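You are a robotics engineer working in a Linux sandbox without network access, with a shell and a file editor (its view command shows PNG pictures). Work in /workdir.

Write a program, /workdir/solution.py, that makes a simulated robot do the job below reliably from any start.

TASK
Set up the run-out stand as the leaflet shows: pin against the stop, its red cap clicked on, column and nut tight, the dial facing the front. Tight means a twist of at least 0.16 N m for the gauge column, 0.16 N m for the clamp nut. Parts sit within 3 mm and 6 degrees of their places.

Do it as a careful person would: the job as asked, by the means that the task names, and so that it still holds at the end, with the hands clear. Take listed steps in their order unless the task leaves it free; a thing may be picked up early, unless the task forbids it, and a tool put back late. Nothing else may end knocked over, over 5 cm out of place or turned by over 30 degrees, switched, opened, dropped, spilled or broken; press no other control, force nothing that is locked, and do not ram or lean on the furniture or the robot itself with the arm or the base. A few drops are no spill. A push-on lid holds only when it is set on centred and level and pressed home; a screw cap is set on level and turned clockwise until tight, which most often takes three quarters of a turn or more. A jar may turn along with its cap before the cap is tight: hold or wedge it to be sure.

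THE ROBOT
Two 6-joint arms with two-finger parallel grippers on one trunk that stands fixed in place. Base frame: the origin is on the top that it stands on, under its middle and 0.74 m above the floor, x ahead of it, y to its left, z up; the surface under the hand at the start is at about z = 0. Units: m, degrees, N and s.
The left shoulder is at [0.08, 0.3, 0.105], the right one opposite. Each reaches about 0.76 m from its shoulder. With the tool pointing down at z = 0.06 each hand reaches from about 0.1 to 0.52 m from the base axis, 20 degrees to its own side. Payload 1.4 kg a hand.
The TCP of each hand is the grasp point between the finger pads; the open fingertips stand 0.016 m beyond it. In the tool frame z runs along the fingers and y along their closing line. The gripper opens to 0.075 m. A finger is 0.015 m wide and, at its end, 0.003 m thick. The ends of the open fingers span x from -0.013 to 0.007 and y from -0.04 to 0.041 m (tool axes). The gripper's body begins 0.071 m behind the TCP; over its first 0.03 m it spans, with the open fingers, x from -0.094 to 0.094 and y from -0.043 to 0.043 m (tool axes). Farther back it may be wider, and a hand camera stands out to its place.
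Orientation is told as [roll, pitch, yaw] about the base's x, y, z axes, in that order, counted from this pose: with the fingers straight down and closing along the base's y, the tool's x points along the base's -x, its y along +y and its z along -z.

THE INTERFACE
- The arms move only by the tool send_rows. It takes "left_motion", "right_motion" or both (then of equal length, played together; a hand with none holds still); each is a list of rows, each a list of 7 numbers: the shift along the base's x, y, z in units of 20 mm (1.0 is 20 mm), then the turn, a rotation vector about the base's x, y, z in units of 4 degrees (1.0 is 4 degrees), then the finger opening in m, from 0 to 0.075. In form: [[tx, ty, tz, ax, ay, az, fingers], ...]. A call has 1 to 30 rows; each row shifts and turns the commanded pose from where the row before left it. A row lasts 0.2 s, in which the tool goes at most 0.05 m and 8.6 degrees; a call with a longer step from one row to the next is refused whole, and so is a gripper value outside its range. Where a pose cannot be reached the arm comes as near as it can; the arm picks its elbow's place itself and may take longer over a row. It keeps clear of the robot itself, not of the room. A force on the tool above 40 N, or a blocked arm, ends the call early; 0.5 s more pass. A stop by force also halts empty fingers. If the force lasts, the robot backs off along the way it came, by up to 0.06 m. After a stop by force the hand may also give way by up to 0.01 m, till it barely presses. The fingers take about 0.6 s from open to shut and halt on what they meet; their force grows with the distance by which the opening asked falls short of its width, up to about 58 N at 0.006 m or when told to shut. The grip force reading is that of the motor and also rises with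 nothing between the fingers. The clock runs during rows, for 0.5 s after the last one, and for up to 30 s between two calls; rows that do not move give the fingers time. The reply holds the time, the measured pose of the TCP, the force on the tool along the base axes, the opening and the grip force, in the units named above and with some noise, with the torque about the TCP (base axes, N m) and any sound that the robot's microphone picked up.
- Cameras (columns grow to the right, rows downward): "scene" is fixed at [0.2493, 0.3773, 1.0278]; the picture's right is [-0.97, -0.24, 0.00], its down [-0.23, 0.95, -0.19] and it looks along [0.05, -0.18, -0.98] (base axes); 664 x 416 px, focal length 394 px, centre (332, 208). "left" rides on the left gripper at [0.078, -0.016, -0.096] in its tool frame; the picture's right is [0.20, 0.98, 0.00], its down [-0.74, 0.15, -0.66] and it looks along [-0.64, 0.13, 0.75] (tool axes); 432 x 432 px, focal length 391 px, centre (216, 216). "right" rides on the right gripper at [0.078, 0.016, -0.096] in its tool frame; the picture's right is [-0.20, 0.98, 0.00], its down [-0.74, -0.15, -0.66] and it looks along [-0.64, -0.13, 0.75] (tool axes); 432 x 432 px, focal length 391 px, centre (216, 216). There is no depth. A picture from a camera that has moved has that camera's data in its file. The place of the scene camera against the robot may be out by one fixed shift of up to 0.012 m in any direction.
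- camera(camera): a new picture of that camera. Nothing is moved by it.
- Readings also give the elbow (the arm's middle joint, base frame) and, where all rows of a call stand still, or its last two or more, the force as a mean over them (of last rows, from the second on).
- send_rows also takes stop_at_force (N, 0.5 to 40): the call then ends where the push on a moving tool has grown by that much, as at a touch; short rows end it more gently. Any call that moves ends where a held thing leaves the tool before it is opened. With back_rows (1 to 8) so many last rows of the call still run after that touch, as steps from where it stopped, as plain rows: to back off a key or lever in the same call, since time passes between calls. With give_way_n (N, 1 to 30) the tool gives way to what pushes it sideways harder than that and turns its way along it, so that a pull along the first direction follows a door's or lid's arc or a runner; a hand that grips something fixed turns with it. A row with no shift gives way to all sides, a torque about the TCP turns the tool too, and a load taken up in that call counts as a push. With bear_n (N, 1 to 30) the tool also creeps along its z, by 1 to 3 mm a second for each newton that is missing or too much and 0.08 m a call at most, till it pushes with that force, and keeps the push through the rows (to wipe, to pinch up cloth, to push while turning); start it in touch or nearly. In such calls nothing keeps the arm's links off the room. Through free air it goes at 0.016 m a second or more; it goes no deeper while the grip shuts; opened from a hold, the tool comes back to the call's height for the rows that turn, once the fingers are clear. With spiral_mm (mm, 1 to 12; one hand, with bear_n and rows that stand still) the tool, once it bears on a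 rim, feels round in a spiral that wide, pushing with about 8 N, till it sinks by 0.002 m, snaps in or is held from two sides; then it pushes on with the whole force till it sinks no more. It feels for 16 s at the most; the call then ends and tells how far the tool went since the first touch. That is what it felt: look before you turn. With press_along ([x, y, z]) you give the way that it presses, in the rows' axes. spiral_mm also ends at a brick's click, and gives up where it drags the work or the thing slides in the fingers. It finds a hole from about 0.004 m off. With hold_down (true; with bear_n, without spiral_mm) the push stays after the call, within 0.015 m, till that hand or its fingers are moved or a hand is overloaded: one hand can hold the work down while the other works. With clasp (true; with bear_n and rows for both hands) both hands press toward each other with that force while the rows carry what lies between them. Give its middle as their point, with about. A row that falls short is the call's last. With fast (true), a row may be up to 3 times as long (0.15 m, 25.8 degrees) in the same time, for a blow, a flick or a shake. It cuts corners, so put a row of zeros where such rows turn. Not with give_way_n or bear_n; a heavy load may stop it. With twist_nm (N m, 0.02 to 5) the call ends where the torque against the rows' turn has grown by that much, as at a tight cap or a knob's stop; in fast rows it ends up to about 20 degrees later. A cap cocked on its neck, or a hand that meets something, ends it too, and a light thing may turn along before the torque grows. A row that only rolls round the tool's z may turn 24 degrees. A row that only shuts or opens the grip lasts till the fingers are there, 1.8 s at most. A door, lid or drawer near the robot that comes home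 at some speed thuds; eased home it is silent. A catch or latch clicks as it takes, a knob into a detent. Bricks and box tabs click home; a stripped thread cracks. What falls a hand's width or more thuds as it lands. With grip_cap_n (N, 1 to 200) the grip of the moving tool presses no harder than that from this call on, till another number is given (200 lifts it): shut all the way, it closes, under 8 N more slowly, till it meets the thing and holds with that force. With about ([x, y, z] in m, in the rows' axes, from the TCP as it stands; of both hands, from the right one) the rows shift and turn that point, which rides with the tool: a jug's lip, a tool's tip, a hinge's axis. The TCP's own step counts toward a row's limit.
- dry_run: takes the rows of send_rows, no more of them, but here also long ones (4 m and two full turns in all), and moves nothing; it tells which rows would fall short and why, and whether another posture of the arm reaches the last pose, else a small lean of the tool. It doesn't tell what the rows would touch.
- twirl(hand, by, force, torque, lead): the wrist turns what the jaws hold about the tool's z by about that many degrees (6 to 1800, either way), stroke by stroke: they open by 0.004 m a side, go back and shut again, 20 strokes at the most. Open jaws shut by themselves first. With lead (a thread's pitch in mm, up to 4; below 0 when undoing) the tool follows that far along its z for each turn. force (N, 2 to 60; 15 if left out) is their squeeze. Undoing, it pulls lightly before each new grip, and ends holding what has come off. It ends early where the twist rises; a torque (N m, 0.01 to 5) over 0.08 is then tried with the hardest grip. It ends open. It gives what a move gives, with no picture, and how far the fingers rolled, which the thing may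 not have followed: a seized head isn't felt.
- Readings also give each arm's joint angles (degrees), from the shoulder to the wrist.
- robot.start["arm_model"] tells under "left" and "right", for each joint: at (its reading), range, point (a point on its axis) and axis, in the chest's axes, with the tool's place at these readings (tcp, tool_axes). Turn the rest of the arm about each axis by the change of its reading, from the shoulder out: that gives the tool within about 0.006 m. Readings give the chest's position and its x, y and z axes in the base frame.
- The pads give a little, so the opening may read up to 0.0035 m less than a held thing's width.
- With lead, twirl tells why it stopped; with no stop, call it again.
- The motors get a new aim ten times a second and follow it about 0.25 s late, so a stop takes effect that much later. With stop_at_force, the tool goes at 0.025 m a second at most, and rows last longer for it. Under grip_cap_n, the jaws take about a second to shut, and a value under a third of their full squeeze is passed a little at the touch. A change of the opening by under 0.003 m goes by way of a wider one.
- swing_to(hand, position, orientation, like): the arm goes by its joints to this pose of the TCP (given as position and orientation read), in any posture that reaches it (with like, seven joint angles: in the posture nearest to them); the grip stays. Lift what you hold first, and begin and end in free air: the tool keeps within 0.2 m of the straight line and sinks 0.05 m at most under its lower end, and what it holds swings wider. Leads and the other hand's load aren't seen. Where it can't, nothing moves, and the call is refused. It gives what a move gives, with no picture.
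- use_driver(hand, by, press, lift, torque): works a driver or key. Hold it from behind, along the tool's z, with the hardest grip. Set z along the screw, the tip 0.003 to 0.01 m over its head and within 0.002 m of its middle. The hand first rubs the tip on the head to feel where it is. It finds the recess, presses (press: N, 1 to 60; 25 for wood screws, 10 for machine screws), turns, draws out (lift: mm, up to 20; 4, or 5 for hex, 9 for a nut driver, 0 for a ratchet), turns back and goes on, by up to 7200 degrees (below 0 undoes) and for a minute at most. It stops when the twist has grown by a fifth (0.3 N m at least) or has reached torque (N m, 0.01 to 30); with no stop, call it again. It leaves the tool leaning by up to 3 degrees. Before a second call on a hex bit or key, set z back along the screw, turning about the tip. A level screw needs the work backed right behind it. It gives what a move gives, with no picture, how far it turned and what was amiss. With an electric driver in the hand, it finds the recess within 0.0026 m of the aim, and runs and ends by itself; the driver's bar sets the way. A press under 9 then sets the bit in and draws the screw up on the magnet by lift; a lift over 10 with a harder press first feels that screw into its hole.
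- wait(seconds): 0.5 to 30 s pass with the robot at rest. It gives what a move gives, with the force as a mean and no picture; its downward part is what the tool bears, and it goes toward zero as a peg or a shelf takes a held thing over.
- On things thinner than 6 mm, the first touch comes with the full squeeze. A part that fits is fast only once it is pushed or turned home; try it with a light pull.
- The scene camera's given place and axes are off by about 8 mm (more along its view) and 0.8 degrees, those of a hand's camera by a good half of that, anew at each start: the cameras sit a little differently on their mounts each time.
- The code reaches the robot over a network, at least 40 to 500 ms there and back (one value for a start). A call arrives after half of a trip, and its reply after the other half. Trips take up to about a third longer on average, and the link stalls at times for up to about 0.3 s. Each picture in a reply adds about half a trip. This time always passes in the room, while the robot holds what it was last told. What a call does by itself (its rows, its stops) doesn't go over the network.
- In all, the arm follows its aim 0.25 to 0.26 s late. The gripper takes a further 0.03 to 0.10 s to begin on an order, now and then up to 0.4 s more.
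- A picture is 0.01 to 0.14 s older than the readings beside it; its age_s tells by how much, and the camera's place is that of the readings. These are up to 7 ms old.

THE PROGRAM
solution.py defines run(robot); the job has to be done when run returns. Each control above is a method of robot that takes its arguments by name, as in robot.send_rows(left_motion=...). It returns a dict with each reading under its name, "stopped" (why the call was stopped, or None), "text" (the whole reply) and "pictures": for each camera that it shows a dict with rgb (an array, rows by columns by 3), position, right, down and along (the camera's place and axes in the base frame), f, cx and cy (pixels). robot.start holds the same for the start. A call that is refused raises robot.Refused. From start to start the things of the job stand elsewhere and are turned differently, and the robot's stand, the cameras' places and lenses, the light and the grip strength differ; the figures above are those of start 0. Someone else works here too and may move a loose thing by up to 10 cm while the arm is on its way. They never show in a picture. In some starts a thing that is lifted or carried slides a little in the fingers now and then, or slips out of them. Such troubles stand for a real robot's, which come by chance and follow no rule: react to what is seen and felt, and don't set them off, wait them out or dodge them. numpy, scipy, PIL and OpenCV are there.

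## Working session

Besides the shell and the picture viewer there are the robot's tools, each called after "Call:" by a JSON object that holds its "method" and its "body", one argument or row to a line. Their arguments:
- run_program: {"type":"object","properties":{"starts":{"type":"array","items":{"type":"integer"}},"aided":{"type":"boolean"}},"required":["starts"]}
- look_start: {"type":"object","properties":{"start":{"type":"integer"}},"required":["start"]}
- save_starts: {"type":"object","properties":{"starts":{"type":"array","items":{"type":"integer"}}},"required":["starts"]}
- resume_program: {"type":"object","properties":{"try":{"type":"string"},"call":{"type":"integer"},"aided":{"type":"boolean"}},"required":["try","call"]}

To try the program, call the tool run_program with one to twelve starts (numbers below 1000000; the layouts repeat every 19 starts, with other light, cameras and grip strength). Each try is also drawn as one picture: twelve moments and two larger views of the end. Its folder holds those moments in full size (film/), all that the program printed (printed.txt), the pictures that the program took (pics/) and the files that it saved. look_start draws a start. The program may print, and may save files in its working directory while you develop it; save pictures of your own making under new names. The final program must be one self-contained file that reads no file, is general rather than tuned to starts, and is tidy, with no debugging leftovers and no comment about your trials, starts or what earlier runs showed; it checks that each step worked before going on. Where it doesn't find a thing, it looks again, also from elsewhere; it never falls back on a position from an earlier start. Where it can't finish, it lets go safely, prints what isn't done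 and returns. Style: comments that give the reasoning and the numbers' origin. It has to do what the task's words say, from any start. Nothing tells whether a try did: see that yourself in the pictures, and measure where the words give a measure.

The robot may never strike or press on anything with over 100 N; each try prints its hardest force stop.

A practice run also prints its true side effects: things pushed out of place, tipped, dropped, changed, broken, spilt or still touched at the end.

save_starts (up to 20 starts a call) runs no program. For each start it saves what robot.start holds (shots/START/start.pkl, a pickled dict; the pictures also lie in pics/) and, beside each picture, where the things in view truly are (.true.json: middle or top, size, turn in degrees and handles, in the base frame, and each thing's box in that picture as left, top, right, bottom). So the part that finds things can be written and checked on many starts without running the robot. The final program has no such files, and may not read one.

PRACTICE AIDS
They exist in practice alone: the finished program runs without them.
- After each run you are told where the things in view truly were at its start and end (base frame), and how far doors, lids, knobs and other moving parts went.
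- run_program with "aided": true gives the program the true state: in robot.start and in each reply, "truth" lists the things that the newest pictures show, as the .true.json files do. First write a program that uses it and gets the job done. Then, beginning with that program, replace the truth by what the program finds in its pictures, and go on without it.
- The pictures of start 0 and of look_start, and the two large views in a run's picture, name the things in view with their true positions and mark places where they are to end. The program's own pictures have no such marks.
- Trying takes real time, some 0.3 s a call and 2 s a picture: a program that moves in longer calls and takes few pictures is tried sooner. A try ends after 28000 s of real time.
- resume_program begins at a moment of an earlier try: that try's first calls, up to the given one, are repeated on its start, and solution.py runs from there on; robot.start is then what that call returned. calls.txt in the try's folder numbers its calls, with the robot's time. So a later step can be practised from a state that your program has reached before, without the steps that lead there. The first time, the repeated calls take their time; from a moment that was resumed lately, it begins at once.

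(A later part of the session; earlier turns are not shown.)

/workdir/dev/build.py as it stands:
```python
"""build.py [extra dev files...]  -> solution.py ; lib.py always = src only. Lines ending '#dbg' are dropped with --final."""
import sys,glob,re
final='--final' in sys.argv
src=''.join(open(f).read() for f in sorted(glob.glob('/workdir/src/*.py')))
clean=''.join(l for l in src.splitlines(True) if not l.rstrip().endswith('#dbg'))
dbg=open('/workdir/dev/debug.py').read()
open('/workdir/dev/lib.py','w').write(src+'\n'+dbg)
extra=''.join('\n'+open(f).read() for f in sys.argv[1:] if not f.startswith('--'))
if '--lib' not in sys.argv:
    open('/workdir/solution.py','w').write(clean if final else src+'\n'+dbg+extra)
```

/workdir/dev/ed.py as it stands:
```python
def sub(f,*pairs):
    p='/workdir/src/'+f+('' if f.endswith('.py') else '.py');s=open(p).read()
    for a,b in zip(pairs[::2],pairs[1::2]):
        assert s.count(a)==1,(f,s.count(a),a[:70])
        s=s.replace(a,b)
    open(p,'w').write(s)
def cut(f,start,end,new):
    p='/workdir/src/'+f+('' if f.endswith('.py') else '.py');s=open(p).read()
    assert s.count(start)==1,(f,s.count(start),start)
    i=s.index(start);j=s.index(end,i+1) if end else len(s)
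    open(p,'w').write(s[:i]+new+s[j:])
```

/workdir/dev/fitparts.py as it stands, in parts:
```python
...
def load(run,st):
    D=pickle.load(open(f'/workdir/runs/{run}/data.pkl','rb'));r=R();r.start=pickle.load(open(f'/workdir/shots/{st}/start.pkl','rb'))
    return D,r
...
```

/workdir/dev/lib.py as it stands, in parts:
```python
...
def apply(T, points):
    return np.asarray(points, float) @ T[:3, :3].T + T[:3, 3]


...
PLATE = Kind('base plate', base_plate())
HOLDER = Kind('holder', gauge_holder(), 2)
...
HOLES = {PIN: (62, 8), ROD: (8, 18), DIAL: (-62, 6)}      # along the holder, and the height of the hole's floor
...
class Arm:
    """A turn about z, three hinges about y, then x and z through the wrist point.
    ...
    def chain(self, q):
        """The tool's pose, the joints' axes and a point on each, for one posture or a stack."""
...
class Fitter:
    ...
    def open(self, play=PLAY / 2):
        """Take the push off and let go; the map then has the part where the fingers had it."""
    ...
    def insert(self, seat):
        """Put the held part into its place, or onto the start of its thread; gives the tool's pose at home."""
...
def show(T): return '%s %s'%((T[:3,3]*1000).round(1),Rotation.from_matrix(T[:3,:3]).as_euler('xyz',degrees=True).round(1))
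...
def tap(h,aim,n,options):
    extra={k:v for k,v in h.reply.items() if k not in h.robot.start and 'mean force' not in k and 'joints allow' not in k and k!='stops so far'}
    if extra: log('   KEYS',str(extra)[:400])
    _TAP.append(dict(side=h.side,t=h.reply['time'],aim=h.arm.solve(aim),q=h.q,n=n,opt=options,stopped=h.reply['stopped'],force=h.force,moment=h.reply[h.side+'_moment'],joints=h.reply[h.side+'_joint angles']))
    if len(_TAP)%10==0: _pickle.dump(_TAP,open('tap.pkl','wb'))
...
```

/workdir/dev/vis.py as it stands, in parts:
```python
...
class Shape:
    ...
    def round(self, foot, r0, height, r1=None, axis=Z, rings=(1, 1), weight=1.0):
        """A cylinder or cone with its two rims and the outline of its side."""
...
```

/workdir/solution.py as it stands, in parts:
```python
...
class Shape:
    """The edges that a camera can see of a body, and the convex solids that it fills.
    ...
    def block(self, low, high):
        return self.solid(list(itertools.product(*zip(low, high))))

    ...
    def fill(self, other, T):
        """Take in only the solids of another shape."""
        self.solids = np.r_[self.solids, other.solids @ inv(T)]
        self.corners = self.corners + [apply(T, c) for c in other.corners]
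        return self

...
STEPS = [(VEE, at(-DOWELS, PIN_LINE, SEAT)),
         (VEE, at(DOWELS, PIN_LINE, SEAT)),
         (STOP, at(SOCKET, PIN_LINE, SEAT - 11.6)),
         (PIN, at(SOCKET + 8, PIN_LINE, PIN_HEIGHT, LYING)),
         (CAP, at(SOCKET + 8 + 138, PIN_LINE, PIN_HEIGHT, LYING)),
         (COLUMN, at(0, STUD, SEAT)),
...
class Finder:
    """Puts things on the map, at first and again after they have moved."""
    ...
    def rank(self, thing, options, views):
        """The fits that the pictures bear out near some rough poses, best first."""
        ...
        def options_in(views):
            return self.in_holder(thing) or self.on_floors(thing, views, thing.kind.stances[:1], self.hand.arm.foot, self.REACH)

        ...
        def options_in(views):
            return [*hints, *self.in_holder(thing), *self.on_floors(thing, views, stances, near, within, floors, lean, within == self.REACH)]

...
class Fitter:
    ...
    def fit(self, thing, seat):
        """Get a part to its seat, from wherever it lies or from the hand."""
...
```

```bash
cd /workdir; grep -c "LATE SNAP" runs/047_*/log.txt; cut -c1-210 runs/047_start2001/log.txt | head -70; ls runs/047_start2001 | grep -v jpg; cat src/g_finder.py
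```

```text
runs/047_start2001/log.txt:0
runs/047_start53/log.txt:1
runs/047_start71/log.txt:1
runs/047_start72/log.txt:1
[  11] scene leaflet 0.69
[  20] scene base plate 0.39
[  20] arm left [0.32 0.18 0.  ] [560.8  14.2   0. ] [   0.     0.  -125.4]
[  41]    no route [-96. -25. 101.  99.   0.   0.]
[  67]  rank base plate 3 9 [0.81, 0.81, 0.8, 0.58] [320.4 183.1   4.3] [   0.9   -1.3 -133. ]
[  67]   found base plate [320. 184.  20.] TRUE [([0.318, 0.183, 0.016], -135.0, 0)] 1
[  67]   sight base plate score 0.88 len 230 [-1.3   1.29  0.02 -0.02  0.14 -0.24] 2
[  67]   sight base plate score 0.86 len 318 [ 1.88 -0.96  0.21  0.34 -0.17  0.11] 3
[  67]   sight leaflet score 0.61 len 24 [-1.05  4.68  0.24  0.03 -0.    0.07] 4
[  67]   sight leaflet score 0.64 len 51 [  2.16 -10.79  -2.53  -0.26  -0.03  -1.48] 5
[  67]   sight leaflet score 0.74 len 43 [-0.17  0.77  0.91  0.11 -0.1   0.5 ] 6
[  67]   sight leaflet score 0.78 len 36 [ 0.66 -0.75  0.97  0.12 -0.26  0.45] 7
[  80]  rank holder 8 11 [0.62, 0.38, 0.34] [536.  293.2  -1.2] [ 0.3 -0.4 37.5]
[ 102]  rank holder 2 11 [0.72, 0.7, 0.5, 0.5] [534.6 285.6  -4.4] [ 0.4  0.3 37.8]
[ 102]   found holder [535. 286.  19.] TRUE [([0.536, 0.276, 0.023], -144.0, 0)] 8
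[ 102]   sight holder score 0.73 len 209 [ 2.61  2.48 -0.85  0.81 -0.41  0.05] 9
[ 105]  rank end stop 10 10 [0.74, 0.7, 0.69, 0.64] [429.4 544.8  -1.3] [  0.2   0.7 -17.6]
[ 114]  rank end stop 2 7 [0.7, 0.58] [431.8 538.1   0.9] [  0.9   0.3 -17.2]
[ 114]   found end stop [432. 538.  32.] TRUE [([0.433, 0.53, 0.031], -110.0, 0)] 10
[ 114]   sight end stop score 0.78 len 127 [-0.78  0.57  1.15  0.97  0.15 -0.52] 11
[ 116]  rank height sleeve 12 2 [0.79, 0.73] [245.9 -13.5  -0.4] [ 0.   0.2 -0.1]
[ 116]   found height sleeve [246. -13.  25.] TRUE [([0.238, -0.017, 0.025], -151.0, 0)] 12
[ 116]   sight height sleeve score 0.87 len 145 [-0.26 -0.68 -0.12  0.08  0.02 -0.1 ] 13
[ 118]  rank red cap 12 1 [0.7] [127.5  -0.3  -0.2] [ 0.1 -0.1 -0. ]
[ 118]   found red cap [128.  -0.   8.] TRUE [([0.121, 0.0, 0.009], -148.0, 0)] 14
[ 170]  rank gauge arm 12 11 [0.69, 0.45, 0.44, 0.37] [ 61.2 103.8   0.3] [  0.2  -0.3 111.1]
[ 170]   found gauge arm [ 61. 104.   8.] TRUE [([0.059, 0.104, 0.008], 109.0, 0)] 15
[ 170]   sight gauge arm score 0.76 len 271 [ 0.53  1.02  0.3   0.3  -0.3   0.39] 16
[ 170]   way round gauge arm 86.2
[ 170]   way round gauge arm 86.2
[ 170]   way round gauge arm 86.2
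[ 170]   way round gauge arm 86.2
[ 202]  rank vee block 12 11 [0.68, 0.65, 0.63] [355.1 407.6   0.1] [ 0.1 -0.6 74.4]
[ 202]   found vee block [355. 407.  20.] TRUE [([0.358, 0.395, 0.02], -108.0, 0), ([0.441, 0.372, 0.02], -24.0, 0)] 17
[ 202]   sight vee block score 0.76 len 152 [-1.51 -0.67 -0.1   0.03  0.   -0.19] 18
[ 231]  rank vee block 12 11 [0.65, 0.63] [444.1 380.2   0.4] [ -0.5   0.2 158.1]
[ 231]   found vee block [444. 380.  20.] TRUE [([0.358, 0.395, 0.02], -108.0, 0), ([0.441, 0.372, 0.02], -24.0, 0)] 19
[ 231]   sight vee block score 0.69 len 195 [-2.85  2.52  2.74 -0.43  0.3   0.12] 20
[ 231]   sight vee block score 0.69 len 183 [-0.17  1.02 -0.71  0.1  -0.01  0.09] 21
[ 234]  rank gauge column 12 11 [0.61] [321.6  23.    0.2] [ 0.  -0.2  0.1]
[ 250]  rank gauge column 2 5 [0.57] [319.3  19.7  -0. ] [-0.2  0.4 -0. ]
[ 250]   found gauge column [320.  20.  44.] TRUE [([0.316, 0.017, 0.045], -161.0, 0)] 22
[ 250]   sight gauge column score 0.59 len 187 [-2.42 -1.15  0.22  0.07  0.36 -0.5 ] 23
[ 254]  rank clamp nut 14 11 [0.79, 0.48, 0.44, 0.43] [137.7 193.2  -0.1] [-0. -0. -0.]
[ 254]   found clamp nut [138. 193.  10.] TRUE [([0.137, 0.19, 0.01], -135.0, 0)] 24
[ 254]   sight clamp nut score 0.86 len 63 [ 1.42  0.57 -0.21  0.07 -0.08  0.05] 25
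[ 254]   sight clamp nut score 0.85 len 101 [ 0.36 -0.09 -0.09 -0.04 -0.02  0.01] 26
[ 264]  rank test pin 16 2 [0.73] [486.4 249.1   6.1] [  -1.2   -0.  -143.3]
[ 264]   found test pin [487. 248.  81.] TRUE [([0.478, 0.242, 0.083], -138.0, 0)] 27
[ 265]   sight test pin score 0.80 len 113 [-4.93  0.32  0.73 -0.29 -0.16 -1.16] 28
[ 265]   sight test pin score 0.71 len 99 [ 2.52 -3.72 -2.48 -0.1  -0.47 -0.49] 29
[ 271]  rank dial gauge 16 24 [0.4, 0.25, 0.25, 0.21] [586.5 323.9   5.6] [  -0.5    0.3 -131.1]
[ 272]  rank guide rod 16 2 [0.48] [530.6 281.4  17.2] [  -0.     0.  -142.9]
[ 279]  rank guide rod 2 3 [0.59] [523.5 281.3  12.4] [  -0.3   -0.3 -140.7]
[ 280]   found guide rod [524. 281.  59.] TRUE [([0.515, 0.281, 0.065], -137.0, 0)] 30
[ 280]   sight guide rod score 0.75 len 82 [ 2.43 -3.32 -3.28  1.23 -0.12  0.12] 31
[ 297]  rank dial gauge 9 24 [0.2, 0.19, 0.19, 0.18] [484.3 250.7   1.2] [  0.   -0.2 -56.6]
[ 297]    no route [-96.  -5.  74.  99.   0.   0.]
[ 297]    no route [-78.  -5.  74.  99.   0.   0.]
[ 313]  rank dial gauge 7 24 [] []
[ 322]  rank dial gauge 34 24 [0.46, 0.3, 0.24, 0.24] [587.9 322.8   6.4] [  -0.4    0.4 -131.2]
[ 332]  rank dial gauge 2 25 [0.45, 0.43, 0.33, 0.26] [584.8 325.7   2. ] [  -0.9    1.2 -124.3]
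[ 574]  rank dial gauge 36 38 [0.58, 0.57, 0.33, 0.28] [584.8 325.7   2. ] [  -0.9    1.2 -124.3]
[ 602]  rank dial gauge 2 39 [0.43, 0.43, 0.32, 0.29] [583.3 321.7   2.1] [  -0.2   -1.7 -132.2]
[ 634]  rank dial gauge 2 38 [0.42, 0.37, 0.31, 0.3] [488.8 250.5   6.3] [  -0.3    0.1 -164.6]
[ 655]  rank dial gauge 2 39 [] []
[ 709]  rank dial gauge 7 38 [] []
[ 758]  rank dial gauge 7 38 [] []
[1032]  rank dial gauge 3 64 [] []
[1055]    no route [-96. -25. 101.  99.   0.   0.]
calls.txt
film
film.png
log.txt
lost_031.pkl
pics
printed.txt
solution.py
tap.pkl


# ---------------------------------------------------------------- finding things

def guesses(view, eye, kind, stances, floor, known, wanted, count=5):
    """Rough poses of a thing that lies on a level floor, where a picture shows something not yet known.

    wanted tells for points whether the thing's middle may be there. Gives (score, pose, how rough in metres).
    """
    free = cv2.dilate(view.cover(known, inv(eye)) | view.blind, np.ones((7, 7))) == 0
    paint = (free & (view.colours == kind.colour)).astype(np.float32)
    seeds = cv2.blur(paint, (9, 9)) > 0.3
    if not floor:       # the room beyond the mat is grey too
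        seeds &= cv2.blur((view.colours == MAT).astype(np.float32), (31, 31)) > 0.2
    rows, columns = np.nonzero(seeds)
    height = floor + np.mean([apply(stance, kind.middle)[2] for stance, _ in stances])
    rays = view.rays(np.c_[columns, rows]) @ eye[:3, :3].T
    spots = eye[:3, 3] + rays * ((eye[2, 3] - height) / np.maximum(-rays[:, 2:], 1e-3))
    spots = spots[wanted(spots)] if len(spots) else spots
    found = []
    while len(spots) > 8:       # patch by patch, as the outline changes with the side from which it is seen
        patch = np.linalg.norm(spots - spots[0], axis=1) < 2 * kind.radius + 0.03
        seeds, spots = spots[patch], spots[~patch]
        if len(seeds) > 8:
            found += _search_patch(view, eye, kind, stances, floor, seeds, view.field * free[..., None], paint)
    best = []
    for guess in sorted(found, key=lambda guess: -guess[0]):
        if len(best) < count and not any(alike(kind, guess[1], other[1], 3 * guess[2]) for other in best):
            best.append(guess)
    return best


def _search_patch(view, eye, kind, stances, floor, seeds, field, paint):
    """The best place near the seeds for each stance and heading, by the picture's edges and colour."""
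    to_camera, centre = inv(eye), seeds.mean(0) * [1, 1, 0] + floor * Z
    pixel = max(apply(to_camera, centre)[2], 0.05) / view.f
    step = max(1.8 * pixel, kind.radius / 16)
    field, paint = (cv2.GaussianBlur(image, (0, 0), 0.75 * step / pixel) for image in (field, paint))
    # Steel shows its colour only in places, so the middle may lie some way from any seed.
    reach = round(0.6 * kind.radius / step)
    cells = ((seeds - centre)[:, :2] / step).round().astype(int)
    corner = cells.min(0) - reach
    grid = np.zeros(cells.max(0) - corner + reach + 1, np.uint8)
    grid[tuple((cells - corner).T)] = 1
    cells = np.argwhere(cv2.dilate(grid, cv2.getStructuringElement(cv2.MORPH_ELLIPSE, (2 * reach + 1,) * 2))) + corner
    shifts = np.c_[cells * step, np.zeros(len(cells))]
    seen_shifts = (shifts @ eye[:3, :3]).astype(np.float32)[:, None]
    found = []
    for stance, period in stances:
        across = np.linalg.norm(apply(stance, kind.shape.edges[:, :3])[:, :2], axis=1).max()
        for heading in np.arange(0, period, 1.5 * step / across / DEG) if period > 360 / ROUND else [0]:
            pose = frame(about(Z, heading), centre) @ stance
            points, normals, weights = (a[::1 + len(a) // 90] for a in view.silhouette(kind.shape, to_camera @ pose))
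            if len(points) < 6:     # it would lie behind the camera
                continue
            edge = apply(to_camera @ pose, points).astype(np.float32)
            inside = (0.6 * edge[::6] + 0.4 * apply(to_camera @ pose, kind.middle)).astype(np.float32)
            scores = agreement(field, view.pixels(edge + seen_shifts), normals, weights)
            scores += 0.1 * sample(paint, view.pixels(inside + seen_shifts)).mean(1)
            found.append((scores.max(), shifted(pose, shifts[scores.argmax()]), step))
    return found


def alike(kind, A, B, within):
    """Whether two poses of a thing put all its points in the same places, but for its symmetry."""
    D = inv(A) @ B @ kind.turns
    shift = np.linalg.norm(D[:, :3, :3] @ kind.middle + D[:, :3, 3] - kind.middle, axis=1)
    swing = np.sqrt(np.maximum(0, 3 - np.trace(D[:, :3, :3], axis1=1, axis2=2))) - 0.13 * (len(kind.turns) >= ROUND)
    return (shift + kind.radius * np.maximum(swing, 0)).min() < within


def right_colours(view, kind, seen):
    """Whether a thing at a pose in the camera's frame has its own colour.

    A dial shows its white face or its dark back, the cap its plain top or its dark hole.
    """
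    if kind is DIAL:
        hub = apply(seen, MM * DIAL_HUB * Z)
        front = unit(hub) @ seen[:3, 1]
        disc = apply(seen, MM * np.array([(x, -9.6 * np.sign(front), DIAL_HUB + z) for x in (-12, 12) for z in (-12, 12)]))
        if abs(front) < 0.25 or not view.shows(hub, -0.02) or sample(view.blind, view.pixels(disc)[None]).any():
            return True
        light = np.median(view.tone[(view.colours == MAT) | (view.blind == 0)])
        return (np.median(sample(view.tone, view.pixels(disc)[None])) > 0.9 * light) == (front > 0)
    if kind is CAP and abs(unit(seen[:3, 3]) @ seen[:3, 2]) > 0.5:
        open_end = seen[:3, 3] @ seen[:3, 2] > 0
        face = [(x, y, 0 if open_end else 16.6) for x, y in ((0, 0), (10, 0), (-10, 0), (0, 10), (0, -10))]
        middle, *round_it = sample(view.tone[..., 0].copy(), view.pixels(apply(seen, MM * np.array(face)))[None])[0]
        if (middle < 0.7 * np.median(round_it)) != open_end:
            return False
    colours = view.colours[view.cover(kind.shape, seen) > view.blind]
    return kind.colour == GREY or (colours == kind.colour).sum() > 0.35 * len(colours)


def in_scene(view, kind, known, feet):
    """The best fit of a large thing in the scene camera's picture, if it is a sure one."""
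    eye, fits = camera_pose(view.picture), []

    def wanted(spots):
        return (spots[:, 0] > 0) & (np.linalg.norm(spots[:, None] - feet, axis=2).min(1) < 0.3 + 1.8 * kind.radius)

    for _, pose, rough in guesses(view, eye, kind, kind.stances, 0, known, wanted, 8):
        fits.append(view.match(kind.shape, inv(eye) @ pose, doubt([rough / MM, rough / MM, 8], [0.8, 0.8, 3]),
                               Shape().fill(known, inv(eye)), 2))
    fits = [(fit.score * fit.length / (fit.length + 60), fit.pose) for fit in fits if fit]
    belief, seen = max(fits, key=lambda fit: fit[0], default=(0, None))
    log('scene', kind.name, '%.2f' % belief)  #dbg
    if belief > Bench.GOOD:
        pose = eye @ seen
        return frame(about(Z, bearing(pose[:3, 0])), pose[:3, 3] * [1, 1, 0])


# belief: the share of its edge that was found, less for a part view; pairs: of views and matches, best first.
Fit = namedtuple('Fit', 'belief pose option pairs')


class Finder:
    """Puts things on the map, at first and again after they have moved."""
    REACH = 0.66        # farther from its foot the arm can take nothing up
    # Joints 2 to 6 for looking round with the hand well above the parts: by the foot, mid-table and far out.
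    CLOSE, NEAR, FAR = DEG * np.array([-35, 100, 99, -10, 110]), Hand.DRAWN_IN, DEG * np.array([-5, 74, 99, 0, 0])

    def __init__(self, bench, middle):
        self.bench, self.hand, self.survey = bench, bench.hand, bench.survey
        self.heading = bearing(middle - self.hand.arm.foot)

    def _fit(self, view, thing, pose, covariance):
        return view.match(thing.kind.shape, inv(self.survey.camera(view.q)) @ pose,
                          covariance + self.survey.view_doubt(view.q, pose), self.bench.screens(view, [thing]), 2)

    def _best_views(self, views, thing, pose):
        """Up to three pictures that show most of a thing at a pose, and largest."""
        def worth(view):
            seen = inv(self.survey.camera(view.q)) @ pose
            if not view.shows(apply(seen, thing.kind.middle), thing.kind.radius):
                return 0
            return view.trace(thing.kind.shape, seen, self.bench.screens(view, [thing]))[2].sum() / np.linalg.norm(seen[:3, 3])

        worths = [worth(view) for view in views]
        return [views[i] for i in np.argsort(worths)[::-1][:3] if worths[i] > 0.3 * max(worths)]

    def rank(self, thing, options, views):
        """The fits that the pictures bear out near some rough poses, best first."""
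        kind, fits = thing.kind, []
        for pose, covariance in options:
            showing = self._best_views(views, thing, pose)
            first = showing and self._fit(showing[0], thing, pose, covariance)
            if not first or first.score < Bench.GOOD - 0.05:
                continue
            fitted = self.survey.camera(showing[0].q) @ first.pose
            if any(alike(kind, fitted, fit.pose, 0.002) for fit in fits):
                continue
            # The other pictures have to show it at a pose that agrees with the first.
            left = np.linalg.inv(np.linalg.inv(covariance) + 0.05 * first.H) + self.survey.view_doubt(showing[0].q, fitted)
            matches = [first] + [self._fit(view, thing, fitted, left) for view in showing[1:]]
            pairs = sorted([pair for pair in zip(showing, matches) if pair[1]], key=lambda pair: -pair[1].score)
            # A short piece of edge fits nearly anywhere, so it takes a good part of the whole to convince.
            found = sum(m.score * m.length * (1 if right_colours(view, kind, m.pose) else 0.6) for view, m in pairs)
            belief = found / (sum(m.length for _, m in pairs) + 0.2 * View.silhouette(kind.shape, first.pose)[2].sum())
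            belief -= 0.06 * sum(other is thing and alike(kind, fitted, phantom, 0.008) for other, phantom in self.bench.phantoms)
            fits.append(Fit(belief - 0.03 * (fitted[2, 2] < 0.9), fitted, (pose, covariance), pairs))
        fits.sort(key=lambda fit: -fit.belief)
        log(' rank', kind.name, len(views), len(options), [round(float(fit.belief), 2) for fit in fits[:4]], fits and show(fits[0].pose))  #dbg
        return [fit for fit in fits if fit.belief > Bench.GOOD - 0.05]

    def choose(self, thing, options_in, views, least):
        """Put a thing on the map where the pictures show it; options_in gives rough poses for some pictures.

        What is faint, cut off or far away may be something else, so the hand goes and takes a closer look.
        """
        def convinces(fit, least):
            return fit.belief > least and min(np.linalg.norm(match.pose[:3, 3]) for _, match in fit.pairs) < 0.47

        def ranked(views, *options):
            views = [self.bench.unexplained(view, thing) for view in views]
            return self.rank(thing, [*options, *options_in(views)], views)

        fits, seen = ranked(views), []
        best = fits[0] if fits and convinces(fits[0], 0.64) else None
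        for fit in fits:
            middle = apply(fit.pose, thing.kind.middle)
            if not best and len(seen) < 2 and all(np.linalg.norm(middle - other) > 0.05 for other in seen):
                seen.append(middle)
                close = list(filter(None, [self.bench.inspect(middle, side, 40, 0.19 + thing.kind.radius) for side in (-40, 40)]))
                views += close
                closer = ranked(close, fit.option) if close else [fit]
                best = closer[0] if closer and convinces(closer[0], least) else None
        if best:
            (view, match), *others = best.pairs
            self.bench.enter(thing, *best.option)
            self.survey.add(thing.key, view.q, match)
            log('  found', thing.kind.name, (1000 * apply(best.pose, thing.kind.middle)).round(), 'TRUE', true(thing.kind), snap(thing.kind.name, view, [(thing.kind.shape, match.pose)]))  #dbg
            for view, _ in others:
                self.bench.sight(view, thing)
            if thing.kind in TELLTALES and not self.bench.sunk(thing):
                self.orient(thing, best.pairs)
        return bool(best)

    def orient(self, thing, pairs):
        """Make sure which way round a part lies, if need be by a close look at each end."""
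        bench, pose, reverse = self.bench, self.bench.pose(thing), TELLTALES[thing.kind][1]
        evidence, end = sum(bench.way_round(view, thing, match.pose) for view, match in pairs), TELLTALES[thing.kind][0].edges[-1, :3]
        for heading, turned in itertools.product((0, 60), (pose, pose @ reverse)):
            log('  way round', thing.kind.name, '%.1f' % evidence)  #dbg
            view = abs(evidence) < 15 and bench.inspect(apply(turned, end), heading, 25, 0.17)
            match = view and bench.sight(view, thing, bench.FAINT)
            evidence += bench.way_round(view, thing, match.pose) if match else 0
        if evidence < 0:
            bench.enter(thing, bench.pose(thing) @ reverse, doubt(2, 1))

    def on_floors(self, thing, views, stances, near, within, floors=((0, None),), lean=0.3, thorough=False):
        """Rough poses of a thing that are worth a closer fit; a floor is a height and the thing that it is the top of.

        Only a thorough search takes in the arm's foot plate, whose edges are easily taken for a part's.
        """
        found, options = [], []
        for floor, under in floors:
            def wanted(spots, floor=floor, under=under):
                ok = np.linalg.norm((spots - near)[:, :2], axis=1) < within
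                if under:
                    ok &= under.kind.shape.distance(apply(inv(self.bench.pose(under)), spots * [1, 1, 0] + 0.8 * floor * Z)) < 0
                return ok

            known = self.bench.obstacles([thing, under]).fill(Shape() if thorough else FOOT_PLATE, frame(p=self.hand.arm.foot))
            for view in views:
                found += guesses(view, self.survey.camera(view.q), thing.kind, stances, floor, known, wanted, 4 + len(stances))
        for _, pose, rough in sorted(found, key=lambda guess: -guess[0]):
            if len(options) < min(8 + 3 * len(stances), 40) and not any(alike(thing.kind, pose, other, 2 * rough) for other, _ in options):
                spread = doubt([1.5 * rough / MM, 1.5 * rough / MM, 0.3 + 0.6 * lean], [lean, lean, 4])
                to_part = carried(frame(pose[:3, :3], -pose[:3, :3] @ thing.kind.middle))
                options.append((pose, to_part @ spread @ to_part.T))
        return options

    def in_holder(self, thing):
        """The poses that a part can have in its hole of the holder, whichever way round that stands."""
        if thing.kind not in HOLES:
            return []
        x, z = HOLES[thing.kind]
        return [(holder @ turn @ at(x, 0, z, about(Z, heading)), doubt([2, 2, 0.5], [1, 1, 8]))
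                for holder in self.bench.poses(HOLDER) for turn in HOLDER.turns
                for heading in (range(0, 360, 30) if thing.kind is DIAL else [0])]

    def upright(self, thing, views, least):
        """Search for a thing that stands as it was laid out."""
        def options_in(views):
            return self.in_holder(thing) or self.on_floors(thing, views, thing.kind.stances[:1], self.hand.arm.foot, self.REACH)

        return self.choose(thing, options_in, views, least)

    def anyhow(self, thing, views, near, within, least, hints=(), lean=0.3, stances=None):
        """Search for a thing that may lie on any side, on the table, the plate or the holder."""
        stances, floors = stances or thing.kind.stances[thing.kind in HOLES:], [(0, None)]
        for kind, top in ((PLATE, SEAT), (HOLDER, HOLDER_TOP)) if thing.kind.grips else ():
            floors += [(MM * top, other) for other in self.bench.loose(kind)]

        def options_in(views):
            return [*hints, *self.in_holder(thing), *self.on_floors(thing, views, stances, near, within, floors, lean, within == self.REACH)]

        return self.choose(thing, options_in, views, least)

    def sweep(self, posture):
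        """Pictures of all the table that the arm can work on; each overlaps two thirds of the last."""
        headings, views = self.heading + np.arange(-72, 73, 18), []
        for heading in headings[::1 if self.hand.q[0] < self.heading * DEG else -1]:
            if self.bench.space().reach(np.r_[heading * DEG, posture]):
                views.append(self.bench.wide_look())
        return views

    def note_spots(self, views):
        """Where a part may be put down: bare mat in some picture, or where a part stands now."""
        bench, disc = self.bench, np.array([0.012 * r * about(Z, a)[:, 0] for r in range(4) for a in range(0, 360, 30)])
        bench.spots = [bench.pose(thing)[:3, 3] * [1, 1, 0] for thing in bench.things if thing.kind.grips and not bench.sunk(thing)]
        for r, heading in itertools.product((0.23, 0.28, 0.33), self.heading + np.arange(-90, 91, 6)):
            spot = self.hand.arm.foot + r * about(Z, heading)[:, 0]
            for view in views:
                seen = apply(inv(self.survey.camera(view.q)), spot + disc)
                if view.shows(seen[0], -0.045) and (view.colours[tuple(view.pixels(seen).astype(int).T[::-1])] == MAT).all():
                    bench.spots.append(spot)
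                    break

    def first(self):
        """Find everything, and learn the arm's errors on the way; False if the work is not for this arm."""
        bench, hand = self.bench, self.hand
        for gap in 0.02, 0.045, OPEN:
            hand.grip(gap)
            hand.seat_camera(hand.look())
        bench.unsure = Shape().block((-900, -900, 0), (900, 900, 95))       # the column is the tallest on the table
        views, scene = self.sweep(self.NEAR), bench.scene()
        if not self.upright(bench.plate, views[len(views) // 2 - 1:][:3], bench.SURE):
            views += self.sweep(self.FAR)
            if not self.upright(bench.plate, views, bench.SURE):
                return False
        if np.linalg.norm(bench.pose(bench.plate)[:3, 3] - hand.arm.foot) > 0.44:
            return False
        for view, thing in itertools.product(views, bench.loose(LEAFLET)):
            bench.sight(view, thing)
        # Large things go first, so that small ones are not taken for their corners.
        kinds = [HOLDER, STOP, SLEEVE, CAP, ARM, VEE, VEE, COLUMN, NUT, PIN, DIAL, ROD] + [LEAFLET] * (not bench.loose(LEAFLET))
        missing = [Thing(kind) for kind in kinds]
        missing = [thing for thing in missing if thing.kind in HOLES or not self.upright(thing, views, bench.SURE)]
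        for holder in bench.poses(HOLDER):
            bench.unsure.fill(Shape().block((-88, -35, 0), (88, 35, 165)), holder)
            views += filter(None, [bench.inspect(holder[:3, 3] + 0.08 * Z, heading, 55, 0.27) for heading in (-35, 35)])
        missing = [thing for thing in missing if thing.kind not in HOLES or not self.upright(thing, views, bench.GOOD - 0.05)]
        for posture in self.CLOSE, self.FAR:
            if missing:
                more = self.sweep(posture)
                missing = [thing for thing in missing if not self.upright(thing, more, bench.SURE)]
                views += more
        missing = [thing for thing in missing if not self.upright(thing, views, bench.GOOD)]
        for thing in missing:
            if thing.kind is not LEAFLET and not self.anyhow(thing, views, hand.arm.foot, self.REACH, bench.GOOD):
                self.again(thing, bench.pose(bench.plate))
        bench.unsure = Shape()
        self.calibrate(scene)
        self.note_spots(views)
        return True

    def calibrate(self, scene):
        """See the plate from seven sides, which tells the errors of all joints apart; then place the scene camera."""
        bench = self.bench
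        for heading, slant, distance, y in ((0, 35, 0.26, 0), (70, 35, 0.22, 0), (60, 55, 0.16, 20), (0, 10, 0.2, 0),
                                            (0, 60, 0.18, -33), (-60, 55, 0.16, 20), (-90, 35, 0.2, 0)):
            view = bench.inspect(apply(bench.pose(bench.plate), MM * np.array([0, y, SEAT])), heading, slant, distance)
            if view and not bench.sight(view, bench.plate):
                self.again(bench.plate, bench.pose(bench.plate))
                scene = bench.scene()
        log('errors', self.survey.errors / DEG, six(offset(self.hand.nominal, self.survey.mount)))  #dbg
        # The arm's model is tied to where its tool is read at the start, so the error there shifts the map against the mast.
        start = read_pose(self.hand.robot.start, self.hand.side)
        bench.body = robot_body([self.hand, bench.idle], [bench.idle], (self.survey.tool(self.hand.arm.solve(start)) - start)[0, 3])
        eye, plate = camera_pose(scene.picture), bench.pose(bench.plate)
        match = scene.match(PLATE.shape, inv(eye) @ plate, doubt([20, 20, 10], [0.6, 0.6, 2]), bench.solids([bench.plate], eye))
        if match and match.score > bench.SURE:
            bench.scene_eye = plate @ inv(match.pose)
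        if match: log('scene eye', '%.2f' % match.score, six(offset(inv(eye) @ plate, match.pose)))  #dbg

    def check_holder(self):
        """The holder stands loose, so a mishap may have moved it; its mere colour shows only a large shift."""
        bench = self.bench
        for holder in bench.loose(HOLDER):
            view = bench.inspect(apply(bench.pose(holder), HOLDER.middle), 0, 30, 0.3)
            if view and not bench.sight(view, holder, bench.SURE):
                self.again(holder, bench.pose(holder))

    def again(self, thing, last, hints=()):
        """Find a thing that has been moved or has fallen: first round its last pose, then everywhere."""
        bench, near, views = self.bench, last[:3, 3] * [1, 1, 0], []
        riders = {other: inv(last) @ bench.pose(other) for other in bench.things
                  if thing.kind is HOLDER and other.kind in HOLES and bench.sunk(other)}
        riders.update({other: other.seat for other in bench.fitted() if thing is bench.plate})
        tall = max(corners[:, 2].max() for corners in thing.kind.shape.corners) if thing.kind not in HOLES else 0.03
        bench.unsure = Shape().lathe([(130, 0, 0), (130, tall / MM, 0)], near / MM)
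        bench.things = [other for other in bench.things if other is not thing and other not in riders]
        for other, pose in riders.items():
            bench.unsure.fill(other.kind.shape, last @ pose)
        hints = [(pose, doubt(2.5, 3)) for pose in hints]

        def found():
            for sides in (-30, 30), (-80, 80, 0):
                views.extend(filter(None, [bench.inspect(near + 0.02 * Z, side, 35 if side else 10, 0.28) for side in sides]))
                if self.anyhow(thing, views, near, 0.17, bench.SURE, hints):
                    return True
            if self.anyhow(thing, views, near, 0.17, bench.SURE, lean=8):
                return True
            if thing.kind.grips and self.anyhow(thing, views[:3], near, 0.09, bench.SURE, lean=7, stances=thing.kind.leans):
                return True
            views.extend(self.sweep(self.CLOSE) + self.sweep(self.NEAR) + self.sweep(self.FAR))
            return self.anyhow(thing, views, self.hand.arm.foot, self.REACH, bench.GOOD, hints, 5)

        try:
            if not found():
                raise Setback('the %s is not to be found' % thing.kind.name)
        finally:
            log('  truly', true(thing.kind)); keep(bench, thing, views, last, hints)  #dbg
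            bench.things += riders
            bench.unsure = Shape()
        for other, pose in riders.items():
            if other.seat is None:
                self.choose(other, lambda _, other=other: self.in_holder(other), views, bench.FAINT)
```

View /workdir/runs/047_start2001/film.png

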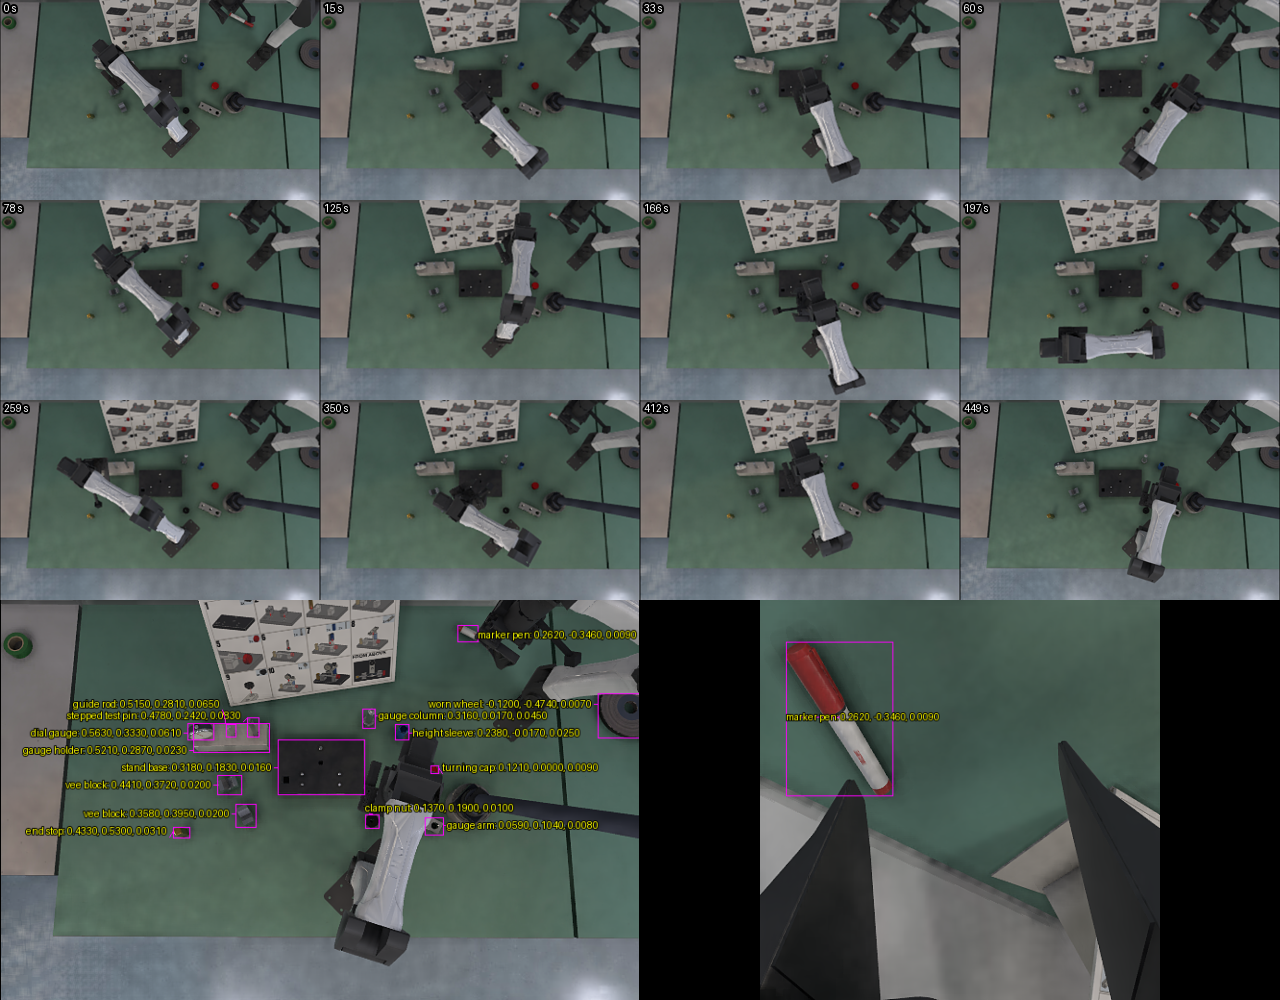

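```bash
cd /workdir/tmp; cat > t80.py <<'EOF'
import sys,pickle; sys.path.insert(0,'../dev')
from lib import *
L=pickle.load(open('../runs/047_start2001/lost_031.pkl','rb')); T=pickle.load(open('../runs/047_start2001/tap.pkl','rb'))
arm=Arm(L['start'],'left')
for r in T:
    if 60<r['t']<150 and r['side']=='left':
        P=arm.chain(r['q'])[0]; print('%.0f'%r['t'],r['n'],show(P),'tip',(apply(P,0.016*Z)*1e3).round(),'cam',(apply(P,np.array([.078,-.016,-.096]))*1e3).round(),r['force'])
for n in 'CLOSE','NEAR','FAR':
    P=arm.chain(np.r_[0,getattr(Finder,n)])[0]; print(n,(apply(P,0.016*Z)*1e3).round(),(apply(P,np.array([.078,-.016,-.096]))*1e3).round())
print(HOLDER.radius,PLATE.radius,HOLES)
EOF
python t80.py; cd ..; grep -n "def inspect" -A32 src/f_bench.py; grep -n "unsure" src/*.py; grep -n "def cost" -A26 src/e_hand.py src/f_bench.py;  grep -n "def space" -A14 src/f_bench.py; grep -n "def obstacles" -A14 src/f_bench.py
```

```text
65 20 [462.3 327.3 162.1] [154.3  -8.   89.2] tip [469. 329. 148.] cam [407. 394. 252.] [-0.9  0.3 -0.8]
72 28 [471.9 244.2 169. ] [-153.9   -1.4 -106.5] tip [479. 242. 155.] cam [424. 180. 264.] [-1.  0.  0.]
84 28 [425.5 535.9 124.3] [-179.8  -18.4  108.9] tip [424. 541. 109.] cam [397. 572. 240.] [3.  0.4 0.4]
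86 7 [430.5 519.2 123.5] [180.  -28.1 108.7] tip [428. 526. 109.] cam [408. 536. 245.] [-0.8 -0.2 -0.2]
121 20 [311.7  74.5 141. ] [-179.    11.1   89.2] tip [311.  71. 125.] cam [299. 170. 220.] [ 1.4 -1.   0.6]
125 15 [265.7  25.3 145.6] [-178.4   10.   164.2] tip [268.  24. 130.] cam [172.  38. 227.] [-1.6  1.  -0.9]
134 18 [455.8 335.9 185.7] [155.5  11.9 103.9] tip [463. 335. 171.] cam [381. 413. 249.] [ 0.4 -0.1  0.8]
139 22 [450.2 263.  198.5] [-153.8    8.5 -136.3] tip [457. 259. 184.] cam [365. 220. 279.] [ 1.7 -0.6  0.9]
CLOSE [239. 372. 195.] [216. 431. 318.]
NEAR [191. 300. 146.] [104. 284. 251.]
FAR [303. 300. 199.] [203. 284. 292.]
0.09487887014504336 0.123668306368285 {<lib.Kind object at 0x7fc822090170>: (62, 8), <lib.Kind object at 0x7fc822327a50>: (8, 18), <lib.Kind object at 0x7fc82235ba10>: (-62, 6)}
180:    def inspect(self, target, heading, slant, distance):
181-        """A picture of a point, from a heading (0 is the arm's side) and a slant from the vertical."""
182-        toward = about(Z, bearing(self.hand.arm.foot - target) + heading) @ about(Y, slant) @ Z
183-        if any(self.space().go(T) for T in self.space(OPEN).viewpoints(target, toward, distance)[:3]):
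184-            return self.wide_look()
185-
186-    def wide_look(self):
187-        if not self.held and self.hand.opening < OPEN:      # open fingers hide less
188-            self.hand.grip(OPEN)
189-        return self.hand.look()
190-
191-    def scene(self):
192-        return View(self.hand.robot.camera(camera='scene')['pictures']['scene'])
193-
194-    def watch(self, view=None):
195-        """Raise Missing if a picture shows bare mat where the map has a thing: it may now stand in the way."""
196-        eye = self.survey.camera(view.q) if view else self.scene_eye
197-        if eye is None:
198-            return
199-        view = view or self.scene()
200-        for thing in self.things:
201-            kind, seen = thing.kind, inv(eye) @ self.pose(thing)
202-            # A pin or a rod mirrors the mat too well for this test.
203-            if thing.seat is None and thing is not self.held and kind not in (PIN, ROD, LEAFLET):
204-                if view.shows(apply(seen, kind.middle), -kind.radius):
205-                    mask = view.cover(kind.shape, seen)
206-                    share = (view.colours[cv2.dilate(mask, np.ones((7, 7))) > 0] != MAT).sum() / mask.sum()
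207-                    if share < 0.3: log('   watch', kind.name, 'scene' if view.q is None else 'hand', '%.2f' % share)  #dbg
208-                    if share < (0.5 if kind in (PLATE, HOLDER) else 0.03):
209-                        raise Missing(thing)
src/f_bench.py:26:        self.unsure = Shape()                   # where things may stand that are not on the map
src/f_bench.py:90:        return Space(self.hand, self.obstacles(but).fill(self.unsure, np.eye(4)), gap, load)
src/g_finder.py:287:        bench.unsure = Shape().block((-900, -900, 0), (900, 900, 95))       # the column is the tallest on the table
src/g_finder.py:302:            bench.unsure.fill(Shape().block((-88, -35, 0), (88, 35, 165)), holder)
src/g_finder.py:314:        bench.unsure = Shape()
src/g_finder.py:353:        bench.unsure = Shape().lathe([(130, 0, 0), (130, tall / MM, 0)], near / MM)
src/g_finder.py:356:            bench.unsure.fill(other.kind.shape, last @ pose)
src/g_finder.py:377:            bench.unsure = Shape()
src/e_hand.py:291:    def cost(self, poses, spare=0.008):
src/e_hand.py-292-        """For each row of poses that the tool is to pass: 0 if easy, more if tight, inf if not possible."""
src/e_hand.py-293-        q = self.survey.motor_joints(poses)
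src/e_hand.py-294-        margin = self.hand.arm.margin(q).min(1)
src/e_hand.py-295-        cost, ok = np.full(len(q), np.inf), margin > 2
src/e_hand.py-296-        for barred in self.hand.barred:
src/e_hand.py-297-            ok &= np.linalg.norm((q - barred) * self.TRAVEL, axis=2).min(1) > 0.025
src/e_hand.py-298-        if ok.any():
src/e_hand.py-299-            room = self.room(q[ok].reshape(-1, 6)).reshape(-1, q.shape[1]).min(1)
src/e_hand.py-300-            cost[ok] = np.where(room > 0.1 * spare, 6 * np.maximum(0, 1 - room / spare) ** 2, np.inf)
src/e_hand.py-301-            cost[ok] += 2 * np.maximum(0, 1 - margin[ok] / 10) ** 2
src/e_hand.py-302-        return cost
src/e_hand.py-303-
src/e_hand.py-304-    def _raised(self, q, up, inward):
src/e_hand.py-305-        """A posture higher up and nearer to the arm's foot; the tool tilts where the wrist runs out."""
src/e_hand.py-306-        arm = self.hand.arm
src/e_hand.py-307-        T = shifted(arm.chain(q)[0], up * Z - inward * about(Z, q[0] / DEG)[:, 0])
src/e_hand.py-308-        return np.clip(arm.solve(T), arm.limits[:, 0] + 3 * DEG, arm.limits[:, 1] - 3 * DEG)
src/e_hand.py-309-
src/e_hand.py-310-    def _price(self, route, least):
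src/e_hand.py-311-        dense = np.concatenate([np.linspace(a, b, 2 + int(abs(b - a).max() / (2.5 * DEG))) for a, b in zip(route, route[1:])])
src/e_hand.py-312-        steps = np.linalg.norm(np.diff(dense, axis=0) * self.TRAVEL, axis=1)
src/e_hand.py-313-        way, room = np.r_[0, np.cumsum(steps)], self.room(dense)
src/e_hand.py-314-        # The tool strays by up to a centimetre when it moves fast, less where it eases in and out.
src/e_hand.py-315-        need = np.minimum(0.02, np.minimum(room[0] + 0.3 * way, room[-1] + 0.3 * (way[-1] - way)))
src/e_hand.py-316-        return np.inf if room.min() < least else way[-1] + 3 * np.maximum(0, need - room).max() / 0.02
src/e_hand.py-317-
87:    def space(self, gap=None, loaded=True, but=()):
88-        load = shape_balls(self.held.kind.shape, self.hold) if self.held and loaded else None
89-        gap = max(self.hand.gap, self.hand.opening) if gap is None else gap
90-        return Space(self.hand, self.obstacles(but).fill(self.unsure, np.eye(4)), gap, load)
91-
92-    def sunk(self, thing):
93-        """How far a thing must rise to be out of the holder."""
94-        foot = self.pose(thing)[:3, 3]
95-        inside = any(HOLDER.shape.distance(apply(inv(holder), foot + 0.005 * Z)) < -0.003 for holder in self.poses(HOLDER))
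96-        return HOLDER_TOP * MM - foot[2] if inside else 0.0
97-
98-    def free_spots(self, thing):
99-        """Three spots on the table with room for a leaning hand, at a distance where the arm is nimble."""
100-        obstacles, foot, spots = self.obstacles([thing]), self.hand.arm.foot, []
101-
81:    def obstacles(self, but=()):
82-        shape = self.solids([*but, self.held]).fill(self.body, np.eye(4))
83-        for pose in self.poses(LEAFLET):
84-            shape.fill(WALL, pose)
85-        return shape
86-
87-    def space(self, gap=None, loaded=True, but=()):
88-        load = shape_balls(self.held.kind.shape, self.hold) if self.held and loaded else None
89-        gap = max(self.hand.gap, self.hand.opening) if gap is None else gap
90-        return Space(self.hand, self.obstacles(but).fill(self.unsure, np.eye(4)), gap, load)
91-
92-    def sunk(self, thing):
93-        """How far a thing must rise to be out of the holder."""
94-        foot = self.pose(thing)[:3, 3]
95-        inside = any(HOLDER.shape.distance(apply(inv(holder), foot + 0.005 * Z)) < -0.003 for holder in self.poses(HOLDER))
```

```bash
cd /workdir; python - <<'EOF'
import sys; sys.path.insert(0,'dev')
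from ed import *
sub('g_finder','''            return self.rank(thing, [*options, *options_in(views)], views)

''','''            return self.rank(thing, [*options, *options_in(views)], views)

        def keep_off(fit):
            if thing.kind is HOLDER:    # the parts in it are not yet on the map, and the pin stands 158 mm high
                self.bench.unsure.fill(Shape().block((-88, -35, 0), (88, 35, 165)), fit.pose)

''')
sub('g_finder','''                seen.append(middle)
''','''                seen.append(middle)
                keep_off(fit)
''')
sub('g_finder','''            (view, match), *others = best.pairs
''','''            keep_off(best)
            (view, match), *others = best.pairs
''')
sub('g_finder','''            bench.unsure.fill(Shape().block((-88, -35, 0), (88, 35, 165)), holder)
''','')
open('dev/x_survey.py','w').write('''
STEPS[:]=STEPS[:0]
Finder.calibrate=lambda self,scene: None
''')
EOF
python dev/build.py dev/x_survey.py; sed -i 's/convinces(fits\[0\], 0.64)/convinces(fits[0], 0.64 + 0.3 * (thing.kind in (HOLDER, STOP, COLUMN)))/' solution.py; grep -c "0.64 + 0.3" solution.py; python -m py_compile solution.py; grep -n "    def reach" -A32 src/e_hand.py
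```

```text
1
378:    def reach(self, goal, speed=0.035, then=()):
379-        """Go to a posture by a free way, if the robot would also go on from there to further poses."""
380-        hand = self.hand
381-        if not hand.arm.margin(goal) > 1:
382-            return False
383-        if not hand.width and abs(hand.gap - hand.opening) > 0.004:     # a dry run goes by the fingers as they are
384-            hand.grip(hand.opening)
385-        # It lets a pose pass that falls a few mm short at the arm's own foot, so it is asked for more.
386-        then = [*then, *(shifted(T, 0.008 * unit((hand.arm.foot - T[:3, 3]) * [1, 1, 0])) for T in then[-1:])]
387-        for route in itertools.islice(self.routes(goal), 5 * (self.room(goal[None])[0] > 0)):
388-            postures = hand.paced(route, speed)
389-            objection = hand.objection([*postures[::-1 - len(postures) // 24][::-1], *map(self.survey.motor_joints, then)])
390-            if not objection:
391-                hand.sag *= 0.5     # it differs with the posture
392-                hand.must(postures)
393-                hand.resume()
394-                return True
395-            log('   objection', objection[:200].replace('\n', ' '))  #dbg
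396-            if 'no clear posture' in objection:     # it is the last pose, whatever the route
397-                break
398-        log('   no route', (goal / DEG).round())  #dbg
399-        hand.barred.append(goal)
400-        return False
401-
402-    def go(self, T, speed=0.035, then=()):
403-        return self.reach(self.survey.motor_joints(T), speed, then)
404-
405-    def viewpoints(self, target, toward, distance, below=0.2):
406-        """Tool poses, best first, from which the camera looks at a point from a given direction.
407-
408-        below sets the point that far (as a slope) from the picture's middle, away from the fingers.
409-        Near the arm's own foot there is only room for a look from closer by.
410-        """
```

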